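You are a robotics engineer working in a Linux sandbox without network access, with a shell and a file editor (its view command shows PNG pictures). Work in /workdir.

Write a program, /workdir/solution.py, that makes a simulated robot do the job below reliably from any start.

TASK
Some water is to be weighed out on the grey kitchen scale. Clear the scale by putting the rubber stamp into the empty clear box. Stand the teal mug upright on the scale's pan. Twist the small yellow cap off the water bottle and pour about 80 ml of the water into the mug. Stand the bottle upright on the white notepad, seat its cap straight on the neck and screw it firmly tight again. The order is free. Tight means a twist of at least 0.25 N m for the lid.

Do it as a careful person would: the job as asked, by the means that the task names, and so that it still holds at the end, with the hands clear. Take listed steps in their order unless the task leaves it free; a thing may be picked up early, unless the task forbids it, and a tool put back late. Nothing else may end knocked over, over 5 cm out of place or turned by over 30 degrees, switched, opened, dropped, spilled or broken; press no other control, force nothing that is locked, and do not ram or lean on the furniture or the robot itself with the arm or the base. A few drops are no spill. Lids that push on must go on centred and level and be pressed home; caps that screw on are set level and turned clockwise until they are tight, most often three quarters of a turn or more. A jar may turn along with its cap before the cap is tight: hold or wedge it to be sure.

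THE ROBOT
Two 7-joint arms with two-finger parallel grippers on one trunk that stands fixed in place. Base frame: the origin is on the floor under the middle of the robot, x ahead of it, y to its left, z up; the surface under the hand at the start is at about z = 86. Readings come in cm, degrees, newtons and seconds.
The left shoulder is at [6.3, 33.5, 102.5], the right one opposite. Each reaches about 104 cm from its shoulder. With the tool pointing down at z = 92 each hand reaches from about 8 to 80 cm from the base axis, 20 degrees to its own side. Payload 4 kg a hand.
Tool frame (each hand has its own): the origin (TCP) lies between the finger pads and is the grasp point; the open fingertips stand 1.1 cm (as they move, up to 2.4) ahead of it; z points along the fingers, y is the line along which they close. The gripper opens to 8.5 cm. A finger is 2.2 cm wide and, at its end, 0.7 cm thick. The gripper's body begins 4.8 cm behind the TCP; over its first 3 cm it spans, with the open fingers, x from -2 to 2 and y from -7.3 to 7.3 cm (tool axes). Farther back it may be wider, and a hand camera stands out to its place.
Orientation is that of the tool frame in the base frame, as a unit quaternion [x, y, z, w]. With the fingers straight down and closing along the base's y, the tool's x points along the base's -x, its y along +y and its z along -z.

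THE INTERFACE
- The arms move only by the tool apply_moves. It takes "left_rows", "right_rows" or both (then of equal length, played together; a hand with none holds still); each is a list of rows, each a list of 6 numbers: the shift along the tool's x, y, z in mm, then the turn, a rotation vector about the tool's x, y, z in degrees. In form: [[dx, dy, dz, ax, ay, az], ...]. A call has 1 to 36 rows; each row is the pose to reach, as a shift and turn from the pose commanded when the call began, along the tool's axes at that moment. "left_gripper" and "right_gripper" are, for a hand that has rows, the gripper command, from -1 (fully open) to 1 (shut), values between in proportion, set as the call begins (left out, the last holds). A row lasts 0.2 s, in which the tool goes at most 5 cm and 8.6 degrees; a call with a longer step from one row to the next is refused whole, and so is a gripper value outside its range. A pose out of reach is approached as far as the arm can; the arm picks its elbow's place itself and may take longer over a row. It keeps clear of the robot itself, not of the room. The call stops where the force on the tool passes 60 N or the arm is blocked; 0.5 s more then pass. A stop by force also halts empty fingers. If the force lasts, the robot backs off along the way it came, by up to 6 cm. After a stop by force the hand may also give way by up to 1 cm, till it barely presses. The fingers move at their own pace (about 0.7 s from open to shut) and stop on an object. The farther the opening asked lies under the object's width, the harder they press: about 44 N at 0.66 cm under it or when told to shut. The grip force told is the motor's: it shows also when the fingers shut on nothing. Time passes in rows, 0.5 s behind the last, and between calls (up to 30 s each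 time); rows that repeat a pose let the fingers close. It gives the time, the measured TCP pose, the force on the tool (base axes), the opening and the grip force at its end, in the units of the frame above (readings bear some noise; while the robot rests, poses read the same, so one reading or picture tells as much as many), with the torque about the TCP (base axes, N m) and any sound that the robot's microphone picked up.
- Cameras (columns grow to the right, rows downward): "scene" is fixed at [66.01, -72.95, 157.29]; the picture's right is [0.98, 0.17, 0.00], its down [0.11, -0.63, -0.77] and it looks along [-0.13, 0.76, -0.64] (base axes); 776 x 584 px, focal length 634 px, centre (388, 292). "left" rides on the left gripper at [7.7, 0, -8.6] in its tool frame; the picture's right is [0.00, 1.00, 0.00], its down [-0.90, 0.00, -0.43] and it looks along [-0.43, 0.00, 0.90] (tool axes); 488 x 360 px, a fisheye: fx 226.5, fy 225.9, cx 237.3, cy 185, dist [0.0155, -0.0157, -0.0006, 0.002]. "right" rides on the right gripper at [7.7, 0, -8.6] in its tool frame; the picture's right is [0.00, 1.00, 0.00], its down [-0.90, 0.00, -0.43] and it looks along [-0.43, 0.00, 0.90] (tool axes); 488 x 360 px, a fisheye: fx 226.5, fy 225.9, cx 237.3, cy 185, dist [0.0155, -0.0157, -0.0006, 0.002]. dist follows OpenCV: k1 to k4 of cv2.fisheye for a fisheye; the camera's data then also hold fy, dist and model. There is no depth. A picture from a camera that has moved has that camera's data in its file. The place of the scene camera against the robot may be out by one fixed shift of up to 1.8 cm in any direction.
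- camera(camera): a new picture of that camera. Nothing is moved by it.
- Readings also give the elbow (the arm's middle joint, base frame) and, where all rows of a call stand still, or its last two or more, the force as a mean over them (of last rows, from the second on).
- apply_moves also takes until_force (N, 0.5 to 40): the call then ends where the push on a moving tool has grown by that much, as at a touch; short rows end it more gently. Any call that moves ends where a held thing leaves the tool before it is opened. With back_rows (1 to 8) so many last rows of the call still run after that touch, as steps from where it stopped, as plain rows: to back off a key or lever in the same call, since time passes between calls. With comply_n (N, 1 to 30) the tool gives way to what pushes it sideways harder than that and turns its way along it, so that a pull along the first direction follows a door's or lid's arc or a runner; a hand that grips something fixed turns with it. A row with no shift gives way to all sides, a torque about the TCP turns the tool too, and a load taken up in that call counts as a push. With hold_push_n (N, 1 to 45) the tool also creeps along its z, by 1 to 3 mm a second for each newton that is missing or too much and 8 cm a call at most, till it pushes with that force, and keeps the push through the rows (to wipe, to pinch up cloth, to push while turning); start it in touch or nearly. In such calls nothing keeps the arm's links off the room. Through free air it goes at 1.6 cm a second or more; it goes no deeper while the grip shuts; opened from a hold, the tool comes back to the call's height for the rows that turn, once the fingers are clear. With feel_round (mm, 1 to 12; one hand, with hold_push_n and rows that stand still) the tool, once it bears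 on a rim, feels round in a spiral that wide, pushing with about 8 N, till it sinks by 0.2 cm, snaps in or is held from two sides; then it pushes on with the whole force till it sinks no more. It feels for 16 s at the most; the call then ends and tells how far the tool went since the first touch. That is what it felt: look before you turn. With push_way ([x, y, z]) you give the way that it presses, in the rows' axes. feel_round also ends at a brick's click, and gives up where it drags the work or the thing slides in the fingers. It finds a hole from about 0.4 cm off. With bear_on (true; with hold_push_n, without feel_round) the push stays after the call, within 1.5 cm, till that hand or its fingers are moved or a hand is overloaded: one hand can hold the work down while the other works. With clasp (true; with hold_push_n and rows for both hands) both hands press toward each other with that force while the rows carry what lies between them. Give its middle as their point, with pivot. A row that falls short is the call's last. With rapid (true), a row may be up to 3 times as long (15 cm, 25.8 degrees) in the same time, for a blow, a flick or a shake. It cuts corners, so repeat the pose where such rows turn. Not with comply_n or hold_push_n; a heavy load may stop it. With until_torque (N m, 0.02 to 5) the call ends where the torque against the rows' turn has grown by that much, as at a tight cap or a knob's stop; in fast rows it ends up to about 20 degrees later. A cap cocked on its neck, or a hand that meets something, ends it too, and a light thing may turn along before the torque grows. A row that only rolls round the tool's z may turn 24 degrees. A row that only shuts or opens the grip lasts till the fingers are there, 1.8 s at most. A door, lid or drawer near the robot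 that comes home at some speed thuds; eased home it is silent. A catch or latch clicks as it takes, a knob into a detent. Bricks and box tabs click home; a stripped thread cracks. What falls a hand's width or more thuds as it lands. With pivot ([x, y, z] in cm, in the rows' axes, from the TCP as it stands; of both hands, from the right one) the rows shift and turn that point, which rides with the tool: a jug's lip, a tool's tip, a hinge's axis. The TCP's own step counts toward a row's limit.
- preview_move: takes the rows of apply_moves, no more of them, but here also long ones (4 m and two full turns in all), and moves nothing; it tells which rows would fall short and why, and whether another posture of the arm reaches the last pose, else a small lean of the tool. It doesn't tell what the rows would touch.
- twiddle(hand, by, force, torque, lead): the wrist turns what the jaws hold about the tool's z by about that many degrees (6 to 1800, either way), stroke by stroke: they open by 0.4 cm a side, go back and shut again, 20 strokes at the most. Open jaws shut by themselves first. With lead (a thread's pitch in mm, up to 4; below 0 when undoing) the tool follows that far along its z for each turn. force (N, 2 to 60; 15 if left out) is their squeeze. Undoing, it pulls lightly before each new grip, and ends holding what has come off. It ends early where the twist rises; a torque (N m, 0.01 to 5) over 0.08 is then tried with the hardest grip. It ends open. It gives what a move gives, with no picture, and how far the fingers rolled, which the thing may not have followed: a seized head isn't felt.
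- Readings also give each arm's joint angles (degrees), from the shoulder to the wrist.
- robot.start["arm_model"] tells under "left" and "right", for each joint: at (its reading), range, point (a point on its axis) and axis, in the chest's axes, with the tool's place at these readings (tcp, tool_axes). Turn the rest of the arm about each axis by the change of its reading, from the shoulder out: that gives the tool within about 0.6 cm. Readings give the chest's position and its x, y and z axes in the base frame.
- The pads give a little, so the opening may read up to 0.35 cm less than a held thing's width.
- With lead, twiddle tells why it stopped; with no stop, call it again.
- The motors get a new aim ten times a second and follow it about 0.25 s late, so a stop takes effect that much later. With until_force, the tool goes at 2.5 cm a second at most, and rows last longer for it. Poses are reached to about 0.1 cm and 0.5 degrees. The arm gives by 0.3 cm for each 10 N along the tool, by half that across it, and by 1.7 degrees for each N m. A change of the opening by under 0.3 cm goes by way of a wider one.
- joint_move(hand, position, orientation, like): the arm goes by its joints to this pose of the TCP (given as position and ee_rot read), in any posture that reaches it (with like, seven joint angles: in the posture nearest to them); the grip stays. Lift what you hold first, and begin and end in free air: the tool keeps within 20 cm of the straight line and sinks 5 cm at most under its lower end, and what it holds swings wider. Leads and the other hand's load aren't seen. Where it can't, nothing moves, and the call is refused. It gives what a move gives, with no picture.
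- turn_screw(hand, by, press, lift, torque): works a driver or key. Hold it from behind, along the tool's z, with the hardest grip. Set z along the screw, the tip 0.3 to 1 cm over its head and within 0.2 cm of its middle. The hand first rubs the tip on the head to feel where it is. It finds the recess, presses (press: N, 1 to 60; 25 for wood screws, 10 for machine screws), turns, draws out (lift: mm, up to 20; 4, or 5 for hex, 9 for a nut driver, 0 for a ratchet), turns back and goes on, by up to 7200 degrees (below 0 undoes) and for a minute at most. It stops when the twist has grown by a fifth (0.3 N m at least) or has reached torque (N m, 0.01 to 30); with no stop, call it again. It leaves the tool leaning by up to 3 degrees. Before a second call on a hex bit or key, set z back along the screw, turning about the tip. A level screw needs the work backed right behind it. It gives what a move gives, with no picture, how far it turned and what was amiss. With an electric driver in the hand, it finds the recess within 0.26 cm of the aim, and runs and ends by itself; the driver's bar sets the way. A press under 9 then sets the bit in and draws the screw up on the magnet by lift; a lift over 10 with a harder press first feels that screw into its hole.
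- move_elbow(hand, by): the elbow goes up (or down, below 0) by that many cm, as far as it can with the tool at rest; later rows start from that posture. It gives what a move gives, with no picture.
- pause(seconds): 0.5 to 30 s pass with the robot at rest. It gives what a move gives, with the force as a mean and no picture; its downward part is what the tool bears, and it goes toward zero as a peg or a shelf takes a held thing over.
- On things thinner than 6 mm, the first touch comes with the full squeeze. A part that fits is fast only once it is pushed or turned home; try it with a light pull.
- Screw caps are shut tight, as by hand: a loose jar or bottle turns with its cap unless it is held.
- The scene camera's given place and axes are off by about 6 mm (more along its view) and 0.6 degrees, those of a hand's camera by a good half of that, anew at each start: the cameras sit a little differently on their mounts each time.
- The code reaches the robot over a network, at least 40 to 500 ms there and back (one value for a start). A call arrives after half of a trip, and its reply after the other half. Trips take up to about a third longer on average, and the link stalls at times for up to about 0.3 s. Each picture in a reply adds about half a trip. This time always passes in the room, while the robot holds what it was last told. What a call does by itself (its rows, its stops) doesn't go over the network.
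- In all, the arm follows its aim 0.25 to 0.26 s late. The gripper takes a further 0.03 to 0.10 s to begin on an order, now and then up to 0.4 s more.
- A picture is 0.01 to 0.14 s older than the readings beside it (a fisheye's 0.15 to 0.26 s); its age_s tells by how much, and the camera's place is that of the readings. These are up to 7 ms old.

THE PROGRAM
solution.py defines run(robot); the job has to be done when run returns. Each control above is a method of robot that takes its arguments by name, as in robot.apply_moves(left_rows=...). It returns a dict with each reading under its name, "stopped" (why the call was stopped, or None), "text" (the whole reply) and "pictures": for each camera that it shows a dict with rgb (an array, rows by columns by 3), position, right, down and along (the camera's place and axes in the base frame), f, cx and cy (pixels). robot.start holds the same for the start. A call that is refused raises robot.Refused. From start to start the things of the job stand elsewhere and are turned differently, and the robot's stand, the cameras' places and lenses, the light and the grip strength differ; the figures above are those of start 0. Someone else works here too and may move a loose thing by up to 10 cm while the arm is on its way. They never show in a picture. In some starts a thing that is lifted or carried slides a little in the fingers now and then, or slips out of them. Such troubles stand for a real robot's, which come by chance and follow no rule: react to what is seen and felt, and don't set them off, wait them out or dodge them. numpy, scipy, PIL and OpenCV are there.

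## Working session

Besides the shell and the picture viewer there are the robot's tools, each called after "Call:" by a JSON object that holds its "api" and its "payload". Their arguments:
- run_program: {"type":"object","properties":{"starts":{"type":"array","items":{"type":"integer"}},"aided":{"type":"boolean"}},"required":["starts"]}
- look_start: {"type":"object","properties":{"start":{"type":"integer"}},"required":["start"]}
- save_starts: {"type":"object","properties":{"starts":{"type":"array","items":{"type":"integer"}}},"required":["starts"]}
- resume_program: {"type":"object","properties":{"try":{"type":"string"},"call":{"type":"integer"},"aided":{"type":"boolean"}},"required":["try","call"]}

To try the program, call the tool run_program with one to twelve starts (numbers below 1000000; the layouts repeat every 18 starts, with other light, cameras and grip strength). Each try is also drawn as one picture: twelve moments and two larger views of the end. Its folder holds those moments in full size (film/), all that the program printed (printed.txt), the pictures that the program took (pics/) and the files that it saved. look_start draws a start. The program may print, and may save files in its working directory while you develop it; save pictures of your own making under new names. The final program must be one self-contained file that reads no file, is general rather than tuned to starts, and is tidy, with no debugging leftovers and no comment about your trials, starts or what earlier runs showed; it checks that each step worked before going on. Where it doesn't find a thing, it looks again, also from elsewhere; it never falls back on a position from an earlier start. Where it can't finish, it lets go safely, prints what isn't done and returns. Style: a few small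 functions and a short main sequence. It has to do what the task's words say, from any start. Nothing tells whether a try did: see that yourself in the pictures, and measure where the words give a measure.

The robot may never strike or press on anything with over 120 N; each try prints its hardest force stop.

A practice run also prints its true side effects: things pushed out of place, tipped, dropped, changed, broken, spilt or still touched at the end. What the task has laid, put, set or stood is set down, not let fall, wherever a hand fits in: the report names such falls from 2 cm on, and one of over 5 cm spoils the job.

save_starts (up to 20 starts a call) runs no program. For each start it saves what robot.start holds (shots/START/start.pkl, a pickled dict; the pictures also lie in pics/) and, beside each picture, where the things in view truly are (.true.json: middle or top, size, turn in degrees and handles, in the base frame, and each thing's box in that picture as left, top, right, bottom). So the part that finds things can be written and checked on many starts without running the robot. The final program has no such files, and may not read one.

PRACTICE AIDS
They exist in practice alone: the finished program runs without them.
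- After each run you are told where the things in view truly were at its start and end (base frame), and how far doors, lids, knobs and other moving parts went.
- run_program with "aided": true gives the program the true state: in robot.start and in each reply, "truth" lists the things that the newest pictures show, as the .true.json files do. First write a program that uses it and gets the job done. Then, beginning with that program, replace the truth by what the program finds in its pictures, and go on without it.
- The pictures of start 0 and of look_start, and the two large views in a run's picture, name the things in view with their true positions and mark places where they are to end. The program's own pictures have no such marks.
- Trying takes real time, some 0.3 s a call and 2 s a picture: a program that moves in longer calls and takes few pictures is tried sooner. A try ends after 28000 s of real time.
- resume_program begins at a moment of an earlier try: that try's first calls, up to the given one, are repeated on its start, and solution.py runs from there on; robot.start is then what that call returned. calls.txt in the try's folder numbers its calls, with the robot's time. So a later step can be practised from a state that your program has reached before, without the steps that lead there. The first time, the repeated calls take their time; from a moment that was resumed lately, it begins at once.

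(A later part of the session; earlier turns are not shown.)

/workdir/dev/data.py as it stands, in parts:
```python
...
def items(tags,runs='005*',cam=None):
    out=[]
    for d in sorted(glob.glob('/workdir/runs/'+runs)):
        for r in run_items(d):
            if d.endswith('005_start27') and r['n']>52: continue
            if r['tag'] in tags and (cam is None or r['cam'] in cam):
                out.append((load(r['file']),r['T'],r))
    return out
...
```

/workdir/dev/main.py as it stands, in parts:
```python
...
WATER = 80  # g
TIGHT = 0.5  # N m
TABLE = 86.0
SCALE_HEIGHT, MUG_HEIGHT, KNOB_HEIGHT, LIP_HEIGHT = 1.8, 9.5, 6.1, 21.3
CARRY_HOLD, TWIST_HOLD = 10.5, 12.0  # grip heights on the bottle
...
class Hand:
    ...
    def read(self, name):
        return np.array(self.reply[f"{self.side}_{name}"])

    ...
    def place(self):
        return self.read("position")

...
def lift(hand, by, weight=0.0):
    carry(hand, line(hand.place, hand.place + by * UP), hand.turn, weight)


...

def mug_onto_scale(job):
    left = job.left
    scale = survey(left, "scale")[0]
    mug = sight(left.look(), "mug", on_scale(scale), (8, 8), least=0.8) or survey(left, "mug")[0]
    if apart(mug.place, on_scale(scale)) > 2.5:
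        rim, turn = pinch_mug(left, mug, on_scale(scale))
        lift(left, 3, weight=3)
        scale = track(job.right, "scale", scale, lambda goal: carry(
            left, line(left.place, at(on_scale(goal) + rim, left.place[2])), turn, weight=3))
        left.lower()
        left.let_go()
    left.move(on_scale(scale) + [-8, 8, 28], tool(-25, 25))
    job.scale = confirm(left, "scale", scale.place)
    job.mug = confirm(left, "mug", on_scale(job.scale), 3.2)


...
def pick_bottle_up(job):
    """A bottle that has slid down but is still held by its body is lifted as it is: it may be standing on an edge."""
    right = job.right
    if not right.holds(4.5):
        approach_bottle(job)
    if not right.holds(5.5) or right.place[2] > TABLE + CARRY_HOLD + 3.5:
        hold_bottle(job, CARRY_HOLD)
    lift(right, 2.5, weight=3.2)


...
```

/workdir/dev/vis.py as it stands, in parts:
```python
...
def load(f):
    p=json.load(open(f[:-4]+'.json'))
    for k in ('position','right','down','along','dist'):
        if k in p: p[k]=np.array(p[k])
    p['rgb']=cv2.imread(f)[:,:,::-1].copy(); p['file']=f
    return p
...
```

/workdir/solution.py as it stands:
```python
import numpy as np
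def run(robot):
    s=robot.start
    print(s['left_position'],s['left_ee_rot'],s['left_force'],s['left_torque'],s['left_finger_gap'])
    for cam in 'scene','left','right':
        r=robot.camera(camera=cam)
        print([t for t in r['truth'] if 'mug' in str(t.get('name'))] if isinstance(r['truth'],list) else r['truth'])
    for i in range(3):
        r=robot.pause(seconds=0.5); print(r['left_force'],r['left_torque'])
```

```bash
cd /workdir && python3 - <<'E'
import json,glob,numpy as np
from collections import defaultdict
D=defaultdict(list)
for f in sorted(glob.glob('runs/0[01][0-9]_start*/log.json')):
    L=json.load(open(f))
    if not L or 'where' not in L[0]: continue
    prev={}
    for e in L:
        if e['name']=='apply_moves':
            h='left' if 'left_rows' in e['kw'] else 'right'
            if e['kw'].get('until_force') and e['stopped'] and e[h+'_grip_force']>5:
                D[e['where']].append((round(e[h+'_position'][2],2),f[5:17].strip('/l'),e['n']))
            if e['stopped'] and 'as was asked' not in e['stopped']: print(f,e['n'],e['where'],e['stopped'][:150],e.get('heard'))
for k,v in D.items():
    a=np.array([x[0] for x in v]); m=np.median(a); print(k,len(a),m,[x for x in v if abs(x[0]-m)>0.4])
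E
grep -l slip runs/*/printed.txt | while read f; do echo $f: $(grep slip $f); done
```

```text
runs/009_start100/log.json 207 recap>seat_cap stopped in row 3 (left hand): it sank and bears again, or is held from two sides; the commanded pose is now the measured one None
runs/009_start101/log.json 191 recap>seat_cap stopped in row 3 (left hand): it sank and bears again, or is held from two sides; the commanded pose is now the measured one None
runs/009_start103/log.json 191 recap>seat_cap stopped in row 3 (left hand): it sank and bears again, or is held from two sides; the commanded pose is now the measured one None
runs/009_start107/log.json 190 recap>seat_cap stopped in row 3 (left hand): it sank and bears again, or is held from two sides; the commanded pose is now the measured one None
runs/010_start116/log.json 194 recap>seat_cap stopped in row 3 (left hand): it sank and bears again, or is held from two sides; the commanded pose is now the measured one None
runs/010_start120/log.json 193 recap>seat_cap stopped in row 3 (left hand): it sank and bears again, or is held from two sides; the commanded pose is now the measured one None
runs/013_start112/log.json 197 recap>seat_cap stopped in row 8 (left hand): it sank and bears again, or is held from two sides; the commanded pose is now the measured one None
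runs/013_start113/log.json 204 recap>seat_cap stopped in row 8 (left hand): it sank and bears again, or is held from two sides; the commanded pose is now the measured one None
runs/013_start118/log.json 213 recap>seat_cap stopped in row 8 (left hand): it sank and bears again, or is held from two sides; the commanded pose is now the measured one None
runs/013_start119/log.json 208 recap>seat_cap stopped in row 8 (left hand): it sank and bears again, or is held from two sides; the commanded pose is now the measured one None
runs/013_start124/log.json 214 recap>seat_cap stopped in row 8 (left hand): it sank and bears again, or is held from two sides; the commanded pose is now the measured one None
runs/013_start132/log.json 212 recap>seat_cap stopped in row 8 (left hand): it sank and bears again, or is held from two sides; the commanded pose is now the measured one None
runs/013_start140/log.json 197 recap>seat_cap stopped in row 8 (left hand): it sank and bears again, or is held from two sides; the commanded pose is now the measured one None
runs/014_start127/log.json 199 recap>seat_cap stopped in row 8 (left hand): it sank and bears again, or is held from two sides; the commanded pose is now the measured one None
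runs/014_start128/log.json 215 recap>seat_cap stopped in row 8 (left hand): it sank and bears again, or is held from two sides; the commanded pose is now the measured one None
runs/014_start129/log.json 216 recap>seat_cap stopped in row 8 (left hand): it sank and bears again, or is held from two sides; the commanded pose is now the measured one None
runs/014_start134/log.json 225 recap>seat_cap stopped in row 8 (left hand): it sank and bears again, or is held from two sides; the commanded pose is now the measured one None
runs/014_start138/log.json 205 recap>seat_cap stopped in row 8 (left hand): it sank and bears again, or is held from two sides; the commanded pose is now the measured one None
runs/014_start141/log.json 211 recap>seat_cap stopped in row 8 (left hand): it sank and bears again, or is held from two sides; the commanded pose is now the measured one None
runs/014_start142/log.json 218 recap>seat_cap stopped in row 8 (left hand): it sank and bears again, or is held from two sides; the commanded pose is now the measured one None
runs/015_start302/log.json 212 recap>seat_cap stopped in row 8 (left hand): it sank and bears again, or is held from two sides; the commanded pose is now the measured one None
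runs/015_start303/log.json 209 recap>seat_cap stopped in row 8 (left hand): it sank and bears again, or is held from two sides; the commanded pose is now the measured one None
runs/015_start307/log.json 205 recap>seat_cap stopped in row 8 (left hand): it sank and bears again, or is held from two sides; the commanded pose is now the measured one None
runs/015_start308/log.json 233 recap>seat_cap stopped in row 8 (left hand): it sank and bears again, or is held from two sides; the commanded pose is now the measured one None
runs/015_start309/log.json 212 recap>seat_cap stopped in row 8 (left hand): it sank and bears again, or is held from two sides; the commanded pose is now the measured one None
runs/015_start310/log.json 205 recap>seat_cap stopped in row 8 (left hand): it sank and bears again, or is held from two sides; the commanded pose is now the measured one None
stamp_into_box 52 92.55 []
free 4 97.755 [(94.62, '009_start100', 36)]
mug_onto_scale 49 96.67 [(97.09, '013_start119', 64), (96.2, '013_start132', 46), (97.24, '014_start128', 57), (95.85, '014_start141', 50)]
uncap>hold_bottle 48 96.54 [(97.24, '010_start115', 77), (97.15, '014_start143', 97)]
uncap>lay_cap_down 48 88.36 []
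pour>hold_bottle 51 98.03 [(99.16, '013_start118', 131), (99.1, '014_start133', 140), (96.52, '014_start148', 183)]
recap>hold_bottle 91 97.86 [(96.51, '009_start100', 182), (96.53, '009_start101', 166), (96.47, '009_start103', 166), (96.71, '009_start107', 165), (97.43, '010_start109', 162), (96.58, '010_start110', 172), (96.59, '010_start111', 170), (96.51, '010_start116', 170), (96.43, '010_start117', 166), (96.6, '010_start120', 169), (96.5, '013_start112', 172), (96.6, '013_start113', 161), (96.45, '013_start118', 188), (97.09, '013_start119', 183), (96.52, '013_start121', 188), (96.66, '013_start123', 172), (96.69, '013_start124', 189), (96.54, '013_start126', 168), (96.27, '013_start132', 169), (96.66, '013_start133', 167), (96.42, '013_start135', 166), (96.66, '013_start140', 172), (97.27, '014_start119', 185), (96.46, '014_start121', 192), (96.55, '014_start127', 174), (96.65, '014_start128', 190), (96.46, '014_start129', 191), (96.54, '014_start133', 189), (96.55, '014_start134', 200), (96.54, '014_start138', 180), (96.61, '014_start141', 186), (96.56, '014_start142', 193), (96.97, '014_start143', 187), (96.53, '014_start148', 226), (96.51, '015_start300', 184), (96.34, '015_start301', 192), (96.59, '015_start302', 187), (96.49, '015_start303', 184), (96.47, '015_start304', 191), (96.62, '015_start305', 182), (96.54, '015_start306', 198), (96.51, '015_start307', 180), (96.81, '015_start308', 208), (96.49, '015_start309', 187), (96.44, '015_start310', 180)]
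bottle_onto_notepad>hold_bottle 10 97.31 [(98.01, '009_start100', 215), (97.96, '009_start101', 199), (97.96, '009_start103', 199), (97.93, '009_start107', 198), (96.69, '010_start109', 199), (96.47, '010_start110', 209), (96.55, '010_start111', 207), (96.51, '010_start116', 207), (96.56, '010_start120', 206), (98.93, '010_start120', 215)]
bottle_onto_notepad 42 97.36500000000001 [(97.87, '009_start100', 228), (97.81, '010_start109', 210), (98.57, '013_start119', 241), (97.81, '013_start126', 217), (98.48, '014_start128', 242)]
bottle_onto_notepad>pick_bottle_up>hold_bottle 11 96.55 [(99.37, '013_start119', 232)]
fetch_bottle>pick_bottle_up>hold_bottle 1 101.58 []
runs/010_start120/printed.txt: stand the bottle on the notepad: the load slipped in the right hand
runs/013_start118/printed.txt: pour the water: the load slipped in the right hand
runs/013_start119/printed.txt: put the stamp into the box: the load slipped in the left hand stand the bottle on the notepad: the load slipped in the right hand
runs/013_start121/printed.txt: put the stamp into the box: the load slipped in the left hand
runs/014_start133/printed.txt: pour the water: the load slipped in the right hand
runs/014_start134/printed.txt: fetch the bottle: the load slipped in the right hand fetch the bottle: the load slipped in the right hand
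runs/015_start311/printed.txt: stand the mug on the scale: the load slipped in the left hand
```

```bash
cd /workdir && python3 - <<'E'
s=open('dev/main.py').read()
s=s.replace("""def mug_onto_scale(job):
    left = job.left
""",'''def mug_onto_scale(job):
    """A mug that sags onto the scale's edge is taken on to the pan for as long as it is pinched."""
    left = job.left
''')
s=s.replace("lift(left, 3, weight=3)","lift(left, SCALE_HEIGHT + 1.8)")
s=s.replace("left.place[2])), turn, weight=3))","left.place[2])), turn))")
s=s.replace("weight=3.2","BOTTLE_WEIGHT")
s=s.replace("TIGHT = 0.5  # N m\n","TIGHT = 0.5  # N m\nBOTTLE_WEIGHT = 3.2  # N, at its lightest\n")
open('dev/main.py','w').write(s)
E
diff dev/main.py dev/main_014.py; cat dev/main.py dev/shim.py > solution.py
```

```text
16d15
< BOTTLE_WEIGHT = 3.2  # N, at its lightest
501d499
<     """A mug that sags onto the scale's edge is taken on to the pan for as long as it is pinched."""
507c505
<         lift(left, SCALE_HEIGHT + 1.8)
---
>         lift(left, 3, weight=3)
509c507
<             left, line(left.place, at(on_scale(goal) + rim, left.place[2])), turn))
---
>             left, line(left.place, at(on_scale(goal) + rim, left.place[2])), turn, weight=3))
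562c560
<     lift(right, 2.5, BOTTLE_WEIGHT)
---
>     lift(right, 2.5, weight=3.2)
567c565
<     carry(job.right, skirt(skirt(path, job.box.place, 16), job.mug.place, 20), turn, BOTTLE_WEIGHT)
---
>     carry(job.right, skirt(skirt(path, job.box.place, 16), job.mug.place, 20), turn, weight=3.2)
740c738
<     while poured < WATER - 1:
---
>     while poured + gain / 2 < WATER - 0.5:
760c758
<     lift(right, 2.5, BOTTLE_WEIGHT)
---
>     lift(right, 2.5, weight=3.2)
804c802
<     for _ in range(6):
---
>     for _ in range(4):
```

Call:
{"api": "run_program", "payload": {"starts": [311,312,313,314,315,316,317,318,319,320,321,322]}}

```text
start 311: the program ran to its end; ended at 357 s after 226 calls; force stops 0; side effects: none; picture: runs/018_start311/film.png
truly, at the start (base frame, cm): rubber stamp middle [62.1, 11.5, 91.7], turned 128.0 degrees; plastic box middle [87.3, -2.3, 89.3], turned -94.0 degrees; mug middle [45.8, 30.9, 90.7], turned 4.0 degrees; kitchen scale pan top [55.8, 6.0, 87.8], turned -90.0 degrees; water bottle middle [45.3, -29.6, 96.6], turned -127.0 degrees; notepad middle [52.9, -14.4, 86.4], turned -89.0 degrees; lid middle [45.3, -29.6, 107.0], turned -127.0 degrees; kitchen scale tare button middle [45.4, 0.5, 87.9], slid to -0.0 (shut 0.0, open 0.2); kitchen scale middle [54.0, 6.0, 86.9], turned -90.0 degrees
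truly, at the end (base frame, cm): rubber stamp middle [87.2, -2.4, 90.3], turned 125.0 degrees; plastic box middle [87.3, -2.3, 89.3], turned -94.0 degrees; mug middle [57.5, 4.8, 92.5], turned -23.0 degrees; kitchen scale pan top [55.8, 6.0, 87.8], turned -90.0 degrees; water bottle middle [52.3, -13.6, 97.4], turned -135.0 degrees; notepad middle [52.9, -14.4, 86.4], turned -89.0 degrees; lid middle [52.3, -13.6, 107.8], turned 49.0 degrees
truly, parts that move: kitchen scale tare button slides from 0 (shut) to 2 (open) mm: -0 at the start, -0 to -0 on the way, -0 at the end; print key slides from 0 (shut) to 2 (open) mm: -0 at the start, -0 to -0 on the way, -0 at the end; label printer switch turns from -10 (shut) to 10 (open) degrees: -10 at the start, -10 to -10 on the way, -10 at the end; label printer lid turns from 0 (shut) to 105 (open) degrees: -0 at the start, -0 to -0 on the way, -0 at the end; spray trigger turns from 0 (shut) to 17 (open) degrees: -0 at the start, -0 to -0 on the way, -0 at the end; top drawer cabinet drawer slides from 0 (shut) to 395 (open) mm: 0 at the start, 0 to 0 on the way, 0 at the end
poured 81 g
cap turned by 274 degrees: the twist at the wrist rose to the torque asked for
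Done.

start 312: the program ran to its end; ended at 715 s after 371 calls; force stops 0; side effects: none; picture: runs/018_start312/film.png
truly, at the start (base frame, cm): rubber stamp middle [66.4, 9.1, 91.7], turned -4.0 degrees; plastic box middle [86.5, -15.8, 89.3], turned -138.0 degrees; mug middle [78.4, 26.7, 90.7], turned -55.0 degrees; kitchen scale pan top [65.8, 6.0, 87.8], turned -90.0 degrees; water bottle middle [49.6, -35.5, 96.6], turned -131.0 degrees; notepad middle [47.2, -12.7, 86.4], turned -90.0 degrees; lid middle [49.6, -35.5, 107.0], turned -131.0 degrees; kitchen scale tare button middle [55.4, 0.5, 87.9], slid to -0.0 (shut 0.0, open 0.2); kitchen scale middle [64.0, 6.0, 86.9], turned -90.0 degrees
truly, at the end (base frame, cm): rubber stamp middle [86.9, -15.9, 90.3], turned -14.0 degrees; plastic box middle [86.5, -15.8, 89.3], turned -138.0 degrees; mug middle [67.1, 4.3, 92.5], turned -69.0 degrees; water bottle middle [41.9, 6.4, 96.6], turned -125.0 degrees; notepad middle [47.2, -12.7, 86.4], turned -90.0 degrees; lid middle [44.9, 27.1, 86.6], turned 171.0 degrees; kitchen scale tare button middle [55.4, 0.5, 87.9], slid to -0.0 (shut 0.0, open 0.2); kitchen scale middle [64.0, 6.0, 86.9], turned -90.0 degrees
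truly, parts that move: kitchen scale tare button slides from 0 (shut) to 2 (open) mm: -0 at the start, -0 to -0 on the way, -0 at the end; print key slides from 0 (shut) to 2 (open) mm: -0 at the start, -0 to -0 on the way, -0 at the end; spray trigger turns from 0 (shut) to 17 (open) degrees: -0 at the start, -0 to -0 on the way, -0 at the end; label printer switch turns from -10 (shut) to 10 (open) degrees: -10 at the start, -10 to -10 on the way, -10 at the end; label printer lid turns from 0 (shut) to 105 (open) degrees: -0 at the start, -0 to -0 on the way, -0 at the end
fetch the bottle: the load slipped in the right hand
poured 81 g
screw the cap on: stopped in row 15 (left hand): the held thing left the tool; the commanded pose is now the measured one
screw the cap on: the cap did not sink onto the neck
screw the cap on: the cap did not sink onto the neck
screw the cap on: the cap did not sink onto the neck
screw the cap on: the cap did not sink onto the neck
screw the cap on: the cap did not sink onto the neck
Not done: screw the cap on; stand the bottle on the notepad

start 313: the program ran to its end; ended at 347 s after 229 calls; force stops 0; side effects: none; picture: runs/018_start313/film.png
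truly, at the start (base frame, cm): rubber stamp middle [66.3, -1.8, 91.7], turned -17.0 degrees; plastic box middle [78.6, -7.6, 89.3], turned -1.0 degrees; mug middle [68.8, 17.3, 90.7], turned -88.0 degrees; kitchen scale pan top [60.8, 1.0, 87.8], turned -90.0 degrees; water bottle middle [53.0, -40.5, 96.6], turned 119.0 degrees; notepad middle [46.2, -21.5, 86.4], turned -56.0 degrees; kitchen scale tare button middle [50.4, -4.5, 87.9], slid to -0.0 (shut 0.0, open 0.2); lid middle [53.0, -40.5, 107.0], turned 119.0 degrees; kitchen scale middle [59.0, 1.0, 86.9], turned -90.0 degrees
truly, at the end (base frame, cm): rubber stamp middle [78.4, -7.3, 90.3], turned -17.0 degrees; plastic box middle [78.6, -7.6, 89.3], turned -1.0 degrees; mug middle [60.9, -0.4, 92.5], turned -78.0 degrees; kitchen scale pan top [60.8, 1.0, 87.8], turned -90.0 degrees; water bottle middle [46.0, -21.8, 97.4], turned 134.0 degrees; notepad middle [46.2, -21.5, 86.4], turned -56.0 degrees; lid middle [46.0, -21.8, 107.8], turned -47.0 degrees; kitchen scale tare button middle [50.4, -4.5, 87.9], slid to -0.0 (shut 0.0, open 0.2)
truly, parts that move: kitchen scale tare button slides from 0 (shut) to 2 (open) mm: -0 at the start, -0 to -0 on the way, -0 at the end; print key slides from 0 (shut) to 2 (open) mm: -0 at the start, -0 to -0 on the way, -0 at the end; spray trigger turns from 0 (shut) to 17 (open) degrees: -0 at the start, -0 to -0 on the way, -0 at the end; label printer switch turns from -10 (shut) to 10 (open) degrees: -10 at the start, -10 to -10 on the way, -10 at the end; label printer lid turns from 0 (shut) to 105 (open) degrees: -0 at the start, -0 to -0 on the way, -0 at the end; top drawer cabinet drawer slides from 0 (shut) to 395 (open) mm: 0 at the start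, 0 to 0 on the way, 0 at the end
poured 79 g
cap turned by 260 degrees: the twist at the wrist rose to the torque asked for
Done.

start 314: the program ran to its end; ended at 365 s after 245 calls; force stops 0; side effects: none; picture: runs/018_start314/film.png
truly, at the start (base frame, cm): rubber stamp middle [48.6, 6.9, 91.7], turned 2.0 degrees; plastic box middle [77.7, -8.5, 89.3], turned -19.0 degrees; mug middle [53.6, 34.6, 90.7], turned -34.0 degrees; kitchen scale pan top [55.8, 1.0, 87.8], turned -90.0 degrees; water bottle middle [68.3, -29.0, 96.6], turned 7.0 degrees; notepad middle [43.8, -18.2, 86.4], turned 84.0 degrees; kitchen scale tare button middle [45.4, -4.5, 87.9], slid to -0.0 (shut 0.0, open 0.2); kitchen scale middle [54.0, 1.0, 86.9], turned -90.0 degrees; lid middle [68.3, -29.0, 107.0], turned 7.0 degrees
truly, at the end (base frame, cm): rubber stamp middle [77.9, -9.0, 90.3], turned 4.0 degrees; plastic box middle [77.7, -8.5, 89.3], turned -19.0 degrees; mug middle [56.2, -0.8, 92.5], turned -71.0 degrees; kitchen scale pan top [55.8, 1.0, 87.8], turned -90.0 degrees; water bottle middle [44.3, -17.8, 97.4], turned 45.0 degrees; notepad middle [43.8, -18.2, 86.4], turned 84.0 degrees; lid middle [44.3, -17.9, 107.8], turned -147.0 degrees; kitchen scale tare button middle [45.4, -4.5, 87.9], slid to -0.0 (shut 0.0, open 0.2)
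truly, parts that move: kitchen scale tare button slides from 0 (shut) to 2 (open) mm: -0 at the start, -0 to -0 on the way, -0 at the end; print key slides from 0 (shut) to 2 (open) mm: -0 at the start, -0 to -0 on the way, -0 at the end; spray trigger turns from 0 (shut) to 17 (open) degrees: -0 at the start, -0 to -0 on the way, -0 at the end; label printer switch turns from -10 (shut) to 10 (open) degrees: -10 at the start, -10 to -10 on the way, -10 at the end; stapler arm turns from 0 (shut) to 9 (open) degrees: -0 at the start, -0 to -0 on the way, -0 at the end
pour the water: the load slipped in the right hand
poured 78 g
cap turned by 249 degrees: the twist at the wrist rose to the torque asked for
Done.

start 315: the program ran to its end; ended at 392 s after 232 calls; force stops 0; side effects: none; picture: runs/018_start315/film.png
truly, at the start (base frame, cm): rubber stamp middle [55.9, 3.8, 91.7], turned -29.0 degrees; plastic box middle [87.1, -7.6, 89.3], turned -173.0 degrees; mug middle [54.9, 33.2, 90.7], turned -108.0 degrees; kitchen scale pan top [60.8, 6.0, 87.8], turned -90.0 degrees; water bottle middle [72.0, -15.8, 96.6], turned 83.0 degrees; notepad middle [42.3, -17.5, 86.4], turned 36.0 degrees; kitchen scale tare button middle [50.4, 0.5, 87.9], slid to -0.0 (shut 0.0, open 0.2); lid middle [72.0, -15.8, 107.0], turned 83.0 degrees; kitchen scale middle [59.0, 6.0, 86.9], turned -90.0 degrees
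truly, at the end (base frame, cm): rubber stamp middle [87.3, -7.2, 90.3], turned -25.0 degrees; plastic box middle [87.1, -7.6, 89.3], turned -173.0 degrees; mug middle [61.1, 4.4, 92.5], turned -87.0 degrees; kitchen scale pan top [60.8, 6.0, 87.8], turned -90.0 degrees; water bottle middle [42.2, -18.4, 97.4], turned 105.0 degrees; notepad middle [42.3, -17.5, 86.4], turned 36.0 degrees; lid middle [42.2, -18.4, 107.8], turned -78.0 degrees
truly, parts that move: kitchen scale tare button slides from 0 (shut) to 2 (open) mm: -0 at the start, -0 to -0 on the way, -0 at the end; spray trigger turns from 0 (shut) to 17 (open) degrees: -0 at the start, -0 to -0 on the way, -0 at the end; print key slides from 0 (shut) to 2 (open) mm: -0 at the start, -0 to -0 on the way, -0 at the end
poured 79 g
cap turned by 274 degrees: the twist at the wrist rose to the torque asked for
Done.

start 316: the program ran to its end; ended at 392 s after 236 calls; force stops 0; side effects: none; picture: runs/018_start316/film.png
truly, at the start (base frame, cm): rubber stamp middle [59.3, 10.0, 91.7], turned -5.0 degrees; plastic box middle [91.3, -0.7, 89.3], turned -156.0 degrees; mug middle [67.1, 30.4, 90.7], turned -12.0 degrees; kitchen scale pan top [65.8, 6.0, 87.8], turned -90.0 degrees; water bottle middle [85.0, -23.5, 96.6], turned 95.0 degrees; notepad middle [45.9, -34.0, 86.4], turned -12.0 degrees; kitchen scale tare button middle [55.4, 0.5, 87.9], slid to -0.0 (shut 0.0, open 0.2)
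truly, at the end (base frame, cm): rubber stamp middle [91.4, -0.2, 90.3], turned -4.0 degrees; plastic box middle [91.3, -0.7, 89.3], turned -156.0 degrees; mug middle [69.0, 5.4, 92.5], turned -20.0 degrees; kitchen scale pan top [65.8, 6.0, 87.8], turned -90.0 degrees; water bottle middle [46.6, -34.3, 97.4], turned 148.0 degrees; notepad middle [45.9, -34.0, 86.4], turned -12.0 degrees; lid middle [46.6, -34.3, 107.8], turned -33.0 degrees
truly, parts that move: kitchen scale tare button slides from 0 (shut) to 2 (open) mm: -0 at the start, -0 to -0 on the way, -0 at the end; print key slides from 0 (shut) to 2 (open) mm: -0 at the start, -0 to -0 on the way, -0 at the end; label printer switch turns from -10 (shut) to 10 (open) degrees: -10 at the start, -10 to -10 on the way, -10 at the end; spray trigger turns from 0 (shut) to 17 (open) degrees: -0 at the start, -0 to -0 on the way, -0 at the end; label printer lid turns from 0 (shut) to 105 (open) degrees: -0 at the start, -0 to -0 on the way, -0 at the end; top drawer cabinet drawer slides from 0 (shut) to 395 (open) mm: 0 at the start, 0 to 0 on the way, 0 at the end
poured 76 g
cap turned by 264 degrees: the twist at the wrist rose to the torque asked for
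Done.

start 317: the program ran to its end; ended at 407 s after 247 calls; force stops 0; side effects: none; picture: runs/018_start317/film.png
truly, at the start (base frame, cm): rubber stamp middle [61.9, 4.9, 91.7], turned 96.0 degrees; plastic box middle [80.4, -13.9, 89.3], turned -34.0 degrees; mug middle [30.3, 30.2, 90.7], turned -147.0 degrees; kitchen scale pan top [55.8, 6.0, 87.8], turned -90.0 degrees; water bottle middle [39.9, -34.3, 96.6], turned 9.0 degrees; notepad middle [37.4, -17.2, 86.4], turned 74.0 degrees; lid middle [39.9, -34.3, 107.0], turned 9.0 degrees; ink pad middle [59.0, 64.0, 86.6], turned -94.0 degrees; kitchen scale tare button middle [45.4, 0.5, 87.9], slid to -0.0 (shut 0.0, open 0.2)
truly, at the end (base frame, cm): rubber stamp middle [80.2, -13.6, 90.3], turned 91.0 degrees; plastic box middle [80.4, -13.9, 89.3], turned -34.0 degrees; mug middle [54.8, 7.8, 92.5], turned 129.0 degrees; kitchen scale pan top [55.8, 6.0, 87.8], turned -90.0 degrees; water bottle middle [38.4, -17.1, 97.4], turned 15.0 degrees; notepad middle [37.4, -17.2, 86.4], turned 74.0 degrees; lid middle [38.4, -17.1, 107.8], turned -170.0 degrees
truly, parts that move: kitchen scale tare button slides from 0 (shut) to 2 (open) mm: -0 at the start, -0 to -0 on the way, -0 at the end; print key slides from 0 (shut) to 2 (open) mm: -0 at the start, -0 to -0 on the way, -0 at the end; spray trigger turns from 0 (shut) to 17 (open) degrees: -0 at the start, -0 to -0 on the way, -0 at the end; top drawer cabinet drawer slides from 0 (shut) to 395 (open) mm: 0 at the start, 0 to 0 on the way, 0 at the end
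pour the water: the load slipped in the right hand
poured 75 g
cap turned by 258 degrees: the twist at the wrist rose to the torque asked for
Done.

start 318: the program ran to its end; ended at 394 s after 244 calls; force stops 0; side effects: none; picture: runs/018_start318/film.png
truly, at the start (base frame, cm): rubber stamp middle [65.4, 17.1, 91.7], turned 42.0 degrees; plastic box middle [88.7, -1.8, 89.3], turned -82.0 degrees; mug middle [56.1, 36.4, 90.7], turned 160.0 degrees; kitchen scale pan top [60.8, 11.0, 87.8], turned -90.0 degrees; water bottle middle [54.8, -28.3, 96.6], turned -52.0 degrees; notepad middle [61.2, -8.8, 86.4], turned 104.0 degrees; lid middle [54.8, -28.3, 107.0], turned -52.0 degrees; kitchen scale tare button middle [50.4, 5.5, 87.9], slid to -0.0 (shut 0.0, open 0.2)
truly, at the end (base frame, cm): rubber stamp middle [88.7, -1.3, 90.3], turned 34.0 degrees; plastic box middle [88.7, -1.8, 89.3], turned -82.0 degrees; mug middle [59.8, 12.6, 92.5], turned 130.0 degrees; kitchen scale pan top [60.8, 11.0, 87.8], turned -90.0 degrees; water bottle middle [61.8, -8.1, 97.4], turned -47.0 degrees; notepad middle [61.2, -8.8, 86.4], turned 104.0 degrees; lid middle [61.8, -8.1, 107.8], turned 126.0 degrees
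truly, parts that move: kitchen scale tare button slides from 0 (shut) to 2 (open) mm: -0 at the start, -0 to -0 on the way, -0 at the end; print key slides from 0 (shut) to 2 (open) mm: -0 at the start, -0 to -0 on the way, -0 at the end; label printer switch turns from -10 (shut) to 10 (open) degrees: -10 at the start, -10 to -10 on the way, -10 at the end; spray trigger turns from 0 (shut) to 17 (open) degrees: -0 at the start, -0 to -0 on the way, -0 at the end
stand the mug on the scale: the mug is not where it should be
poured 76 g
cap turned by 250 degrees: the twist at the wrist rose to the torque asked for
Done.

start 319: the program ran to its end; ended at 388 s after 226 calls; force stops 0; side effects: none; picture: runs/018_start319/film.png
truly, at the start (base frame, cm): rubber stamp middle [61.9, -1.2, 91.7], turned -105.0 degrees; plastic box middle [73.6, -26.6, 89.3], turned -60.0 degrees; mug middle [43.1, 40.5, 90.7], turned -127.0 degrees; kitchen scale pan top [55.8, 1.0, 87.8], turned -90.0 degrees; water bottle middle [44.7, -34.5, 96.6], turned -154.0 degrees; notepad middle [46.9, -18.8, 86.4], turned 105.0 degrees; lid middle [44.7, -34.5, 107.0], turned -154.0 degrees; kitchen scale tare button middle [45.4, -4.5, 87.9], slid to -0.0 (shut 0.0, open 0.2); kitchen scale middle [54.0, 1.0, 86.9], turned -90.0 degrees
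truly, at the end (base frame, cm): rubber stamp middle [73.7, -27.2, 90.3], turned -114.0 degrees; plastic box middle [73.6, -26.6, 89.3], turned -60.0 degrees; mug middle [55.1, 2.2, 92.5], turned 133.0 degrees; kitchen scale pan top [55.8, 1.0, 87.8], turned -90.0 degrees; water bottle middle [48.0, -18.1, 97.4], turned -165.0 degrees; notepad middle [46.9, -18.8, 86.4], turned 105.0 degrees; lid middle [48.0, -18.1, 107.8], turned 16.0 degrees; kitchen scale tare button middle [45.4, -4.5, 87.9], slid to -0.0 (shut 0.0, open 0.2)
truly, parts that move: kitchen scale tare button slides from 0 (shut) to 2 (open) mm: -0 at the start, -0 to -0 on the way, -0 at the end; print key slides from 0 (shut) to 2 (open) mm: -0 at the start, -0 to -0 on the way, -0 at the end; spray trigger turns from 0 (shut) to 17 (open) degrees: -0 at the start, -0 to -0 on the way, -0 at the end; stapler arm turns from 0 (shut) to 9 (open) degrees: -0 at the start, -0 to -0 on the way, -0 at the end; label printer switch turns from -10 (shut) to 10 (open) degrees: -10 at the start, -10 to -10 on the way, -10 at the end
poured 78 g
cap turned by 264 degrees: the twist at the wrist rose to the torque asked for
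Done.

start 320: the program ran to its end; ended at 127 s after 86 calls; force stops 0; side effects: none; picture: runs/018_start320/film.png
truly, at the start (base frame, cm): rubber stamp middle [49.2, -1.6, 91.7], turned -60.0 degrees; plastic box middle [71.3, -21.6, 89.3], turned 18.0 degrees; mug middle [71.7, 33.6, 90.7], turned -35.0 degrees; kitchen scale pan top [55.8, 1.0, 87.8], turned -90.0 degrees; water bottle middle [44.6, -37.3, 96.6], turned 178.0 degrees; notepad middle [38.5, -20.8, 86.4], turned -74.0 degrees; lid middle [44.6, -37.3, 107.0], turned 178.0 degrees; kitchen scale tare button middle [45.4, -4.5, 87.9], slid to -0.0 (shut 0.0, open 0.2); kitchen scale middle [54.0, 1.0, 86.9], turned -90.0 degrees
truly, at the end (base frame, cm): rubber stamp middle [62.5, -8.9, 88.2], turned -176.0 degrees; plastic box middle [71.3, -21.6, 89.3], turned 18.0 degrees; mug middle [71.7, 33.6, 90.7], turned -35.0 degrees; kitchen scale pan top [55.8, 1.0, 87.8], turned -90.0 degrees; water bottle middle [44.6, -37.3, 96.6], turned 178.0 degrees; notepad middle [38.5, -20.8, 86.4], turned -74.0 degrees; lid middle [44.6, -37.3, 107.0], turned 178.0 degrees; kitchen scale tare button middle [45.4, -4.5, 87.9], slid to -0.0 (shut 0.0, open 0.2)
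truly, parts that move: kitchen scale tare button slides from 0 (shut) to 2 (open) mm: -0 at the start, -0 to -0 on the way, -0 at the end
put the stamp into the box: the load slipped in the left hand
put the stamp into the box: the fingers did not get the stamp
put the stamp into the box: the fingers did not get the stamp
put the stamp into the box: not found: stamp
put the stamp into the box: not found: stamp
put the stamp into the box: not found: stamp
Not done: put the stamp into the box; stand the mug on the scale; fetch the bottle; twist the cap off; pour the water; screw the cap on; stand the bottle on the notepad

start 321: the program ran to its end; ended at 414 s after 234 calls; force stops 0; side effects: none; picture: runs/018_start321/film.png
truly, at the start (base frame, cm): rubber stamp middle [58.1, -0.1, 91.7], turned 149.0 degrees; plastic box middle [89.3, -6.7, 89.3], turned 156.0 degrees; mug middle [73.1, 21.8, 90.7], turned 85.0 degrees; kitchen scale pan top [60.8, 1.0, 87.8], turned -90.0 degrees; water bottle middle [76.0, -34.7, 96.6], turned 176.0 degrees; notepad middle [59.2, -27.8, 86.4], turned -176.0 degrees; kitchen scale tare button middle [50.4, -4.5, 87.9], slid to -0.0 (shut 0.0, open 0.2); kitchen scale middle [59.0, 1.0, 86.9], turned -90.0 degrees
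truly, at the end (base frame, cm): rubber stamp middle [88.8, -6.7, 90.3], turned 156.0 degrees; plastic box middle [89.3, -6.7, 89.3], turned 156.0 degrees; mug middle [61.8, 2.1, 92.5], turned 62.0 degrees; kitchen scale pan top [60.8, 1.0, 87.8], turned -90.0 degrees; water bottle middle [59.7, -27.1, 97.4], turned -150.0 degrees; notepad middle [59.2, -27.8, 86.4], turned -176.0 degrees; lid middle [59.7, -27.1, 107.8], turned 31.0 degrees; kitchen scale tare button middle [50.4, -4.5, 87.9], slid to -0.0 (shut 0.0, open 0.2)
truly, parts that move: kitchen scale tare button slides from 0 (shut) to 2 (open) mm: -0 at the start, -0 to -0 on the way, -0 at the end; print key slides from 0 (shut) to 2 (open) mm: -0 at the start, -0 to -0 on the way, -0 at the end; spray trigger turns from 0 (shut) to 17 (open) degrees: -0 at the start, -0 to -0 on the way, -0 at the end; label printer switch turns from -10 (shut) to 10 (open) degrees: -10 at the start, -10 to -10 on the way, -10 at the end; label printer lid turns from 0 (shut) to 105 (open) degrees: -0 at the start, -0 to -0 on the way, -0 at the end; top drawer cabinet drawer slides from 0 (shut) to 395 (open) mm: 0 at the start, 0 to 0 on the way, 0 at the end
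poured 80 g
cap turned by 264 degrees: the twist at the wrist rose to the torque asked for
Done.

start 322: the program ran to its end; ended at 458 s after 232 calls; force stops 0; side effects: none; picture: runs/018_start322/film.png
truly, at the start (base frame, cm): rubber stamp middle [59.6, 6.7, 91.7], turned 62.0 degrees; plastic box middle [88.5, -5.3, 89.3], turned -138.0 degrees; mug middle [38.4, 45.4, 90.7], turned -3.0 degrees; kitchen scale pan top [55.8, 6.0, 87.8], turned -90.0 degrees; water bottle middle [72.0, -18.3, 96.6], turned 77.0 degrees; notepad middle [47.3, -19.8, 86.4], turned 44.0 degrees; kitchen scale tare button middle [45.4, 0.5, 87.9], slid to -0.0 (shut 0.0, open 0.2); lid middle [72.0, -18.3, 107.0], turned 77.0 degrees; kitchen scale middle [54.0, 6.0, 86.9], turned -90.0 degrees
truly, at the end (base frame, cm): rubber stamp middle [88.7, -5.3, 90.3], turned 64.0 degrees; plastic box middle [88.5, -5.3, 89.3], turned -138.0 degrees; mug middle [56.4, 5.0, 92.5], turned -56.0 degrees; kitchen scale pan top [55.8, 5.9, 87.8], turned -90.0 degrees; water bottle middle [48.0, -20.4, 97.4], turned 105.0 degrees; notepad middle [47.3, -19.8, 86.4], turned 44.0 degrees; lid middle [48.0, -20.4, 107.8], turned -73.0 degrees
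truly, parts that move: kitchen scale tare button slides from 0 (shut) to 2 (open) mm: -0 at the start, -0 to -0 on the way, -0 at the end; print key slides from 0 (shut) to 2 (open) mm: -0 at the start, -0 to -0 on the way, -0 at the end; label printer switch turns from -10 (shut) to 10 (open) degrees: -10 at the start, -10 to -10 on the way, -10 at the end; spray trigger turns from 0 (shut) to 17 (open) degrees: -0 at the start, -0 to -0 on the way, -0 at the end; stapler arm turns from 0 (shut) to 9 (open) degrees: -0 at the start, -0 to -0 on the way, -0 at the end; top drawer cabinet drawer slides from 0 (shut) to 395 (open) mm: 0 at the start, 0 to 0 on the way, 0 at the end
poured 82 g
cap turned by 274 degrees: the twist at the wrist rose to the torque asked for
Done.
```

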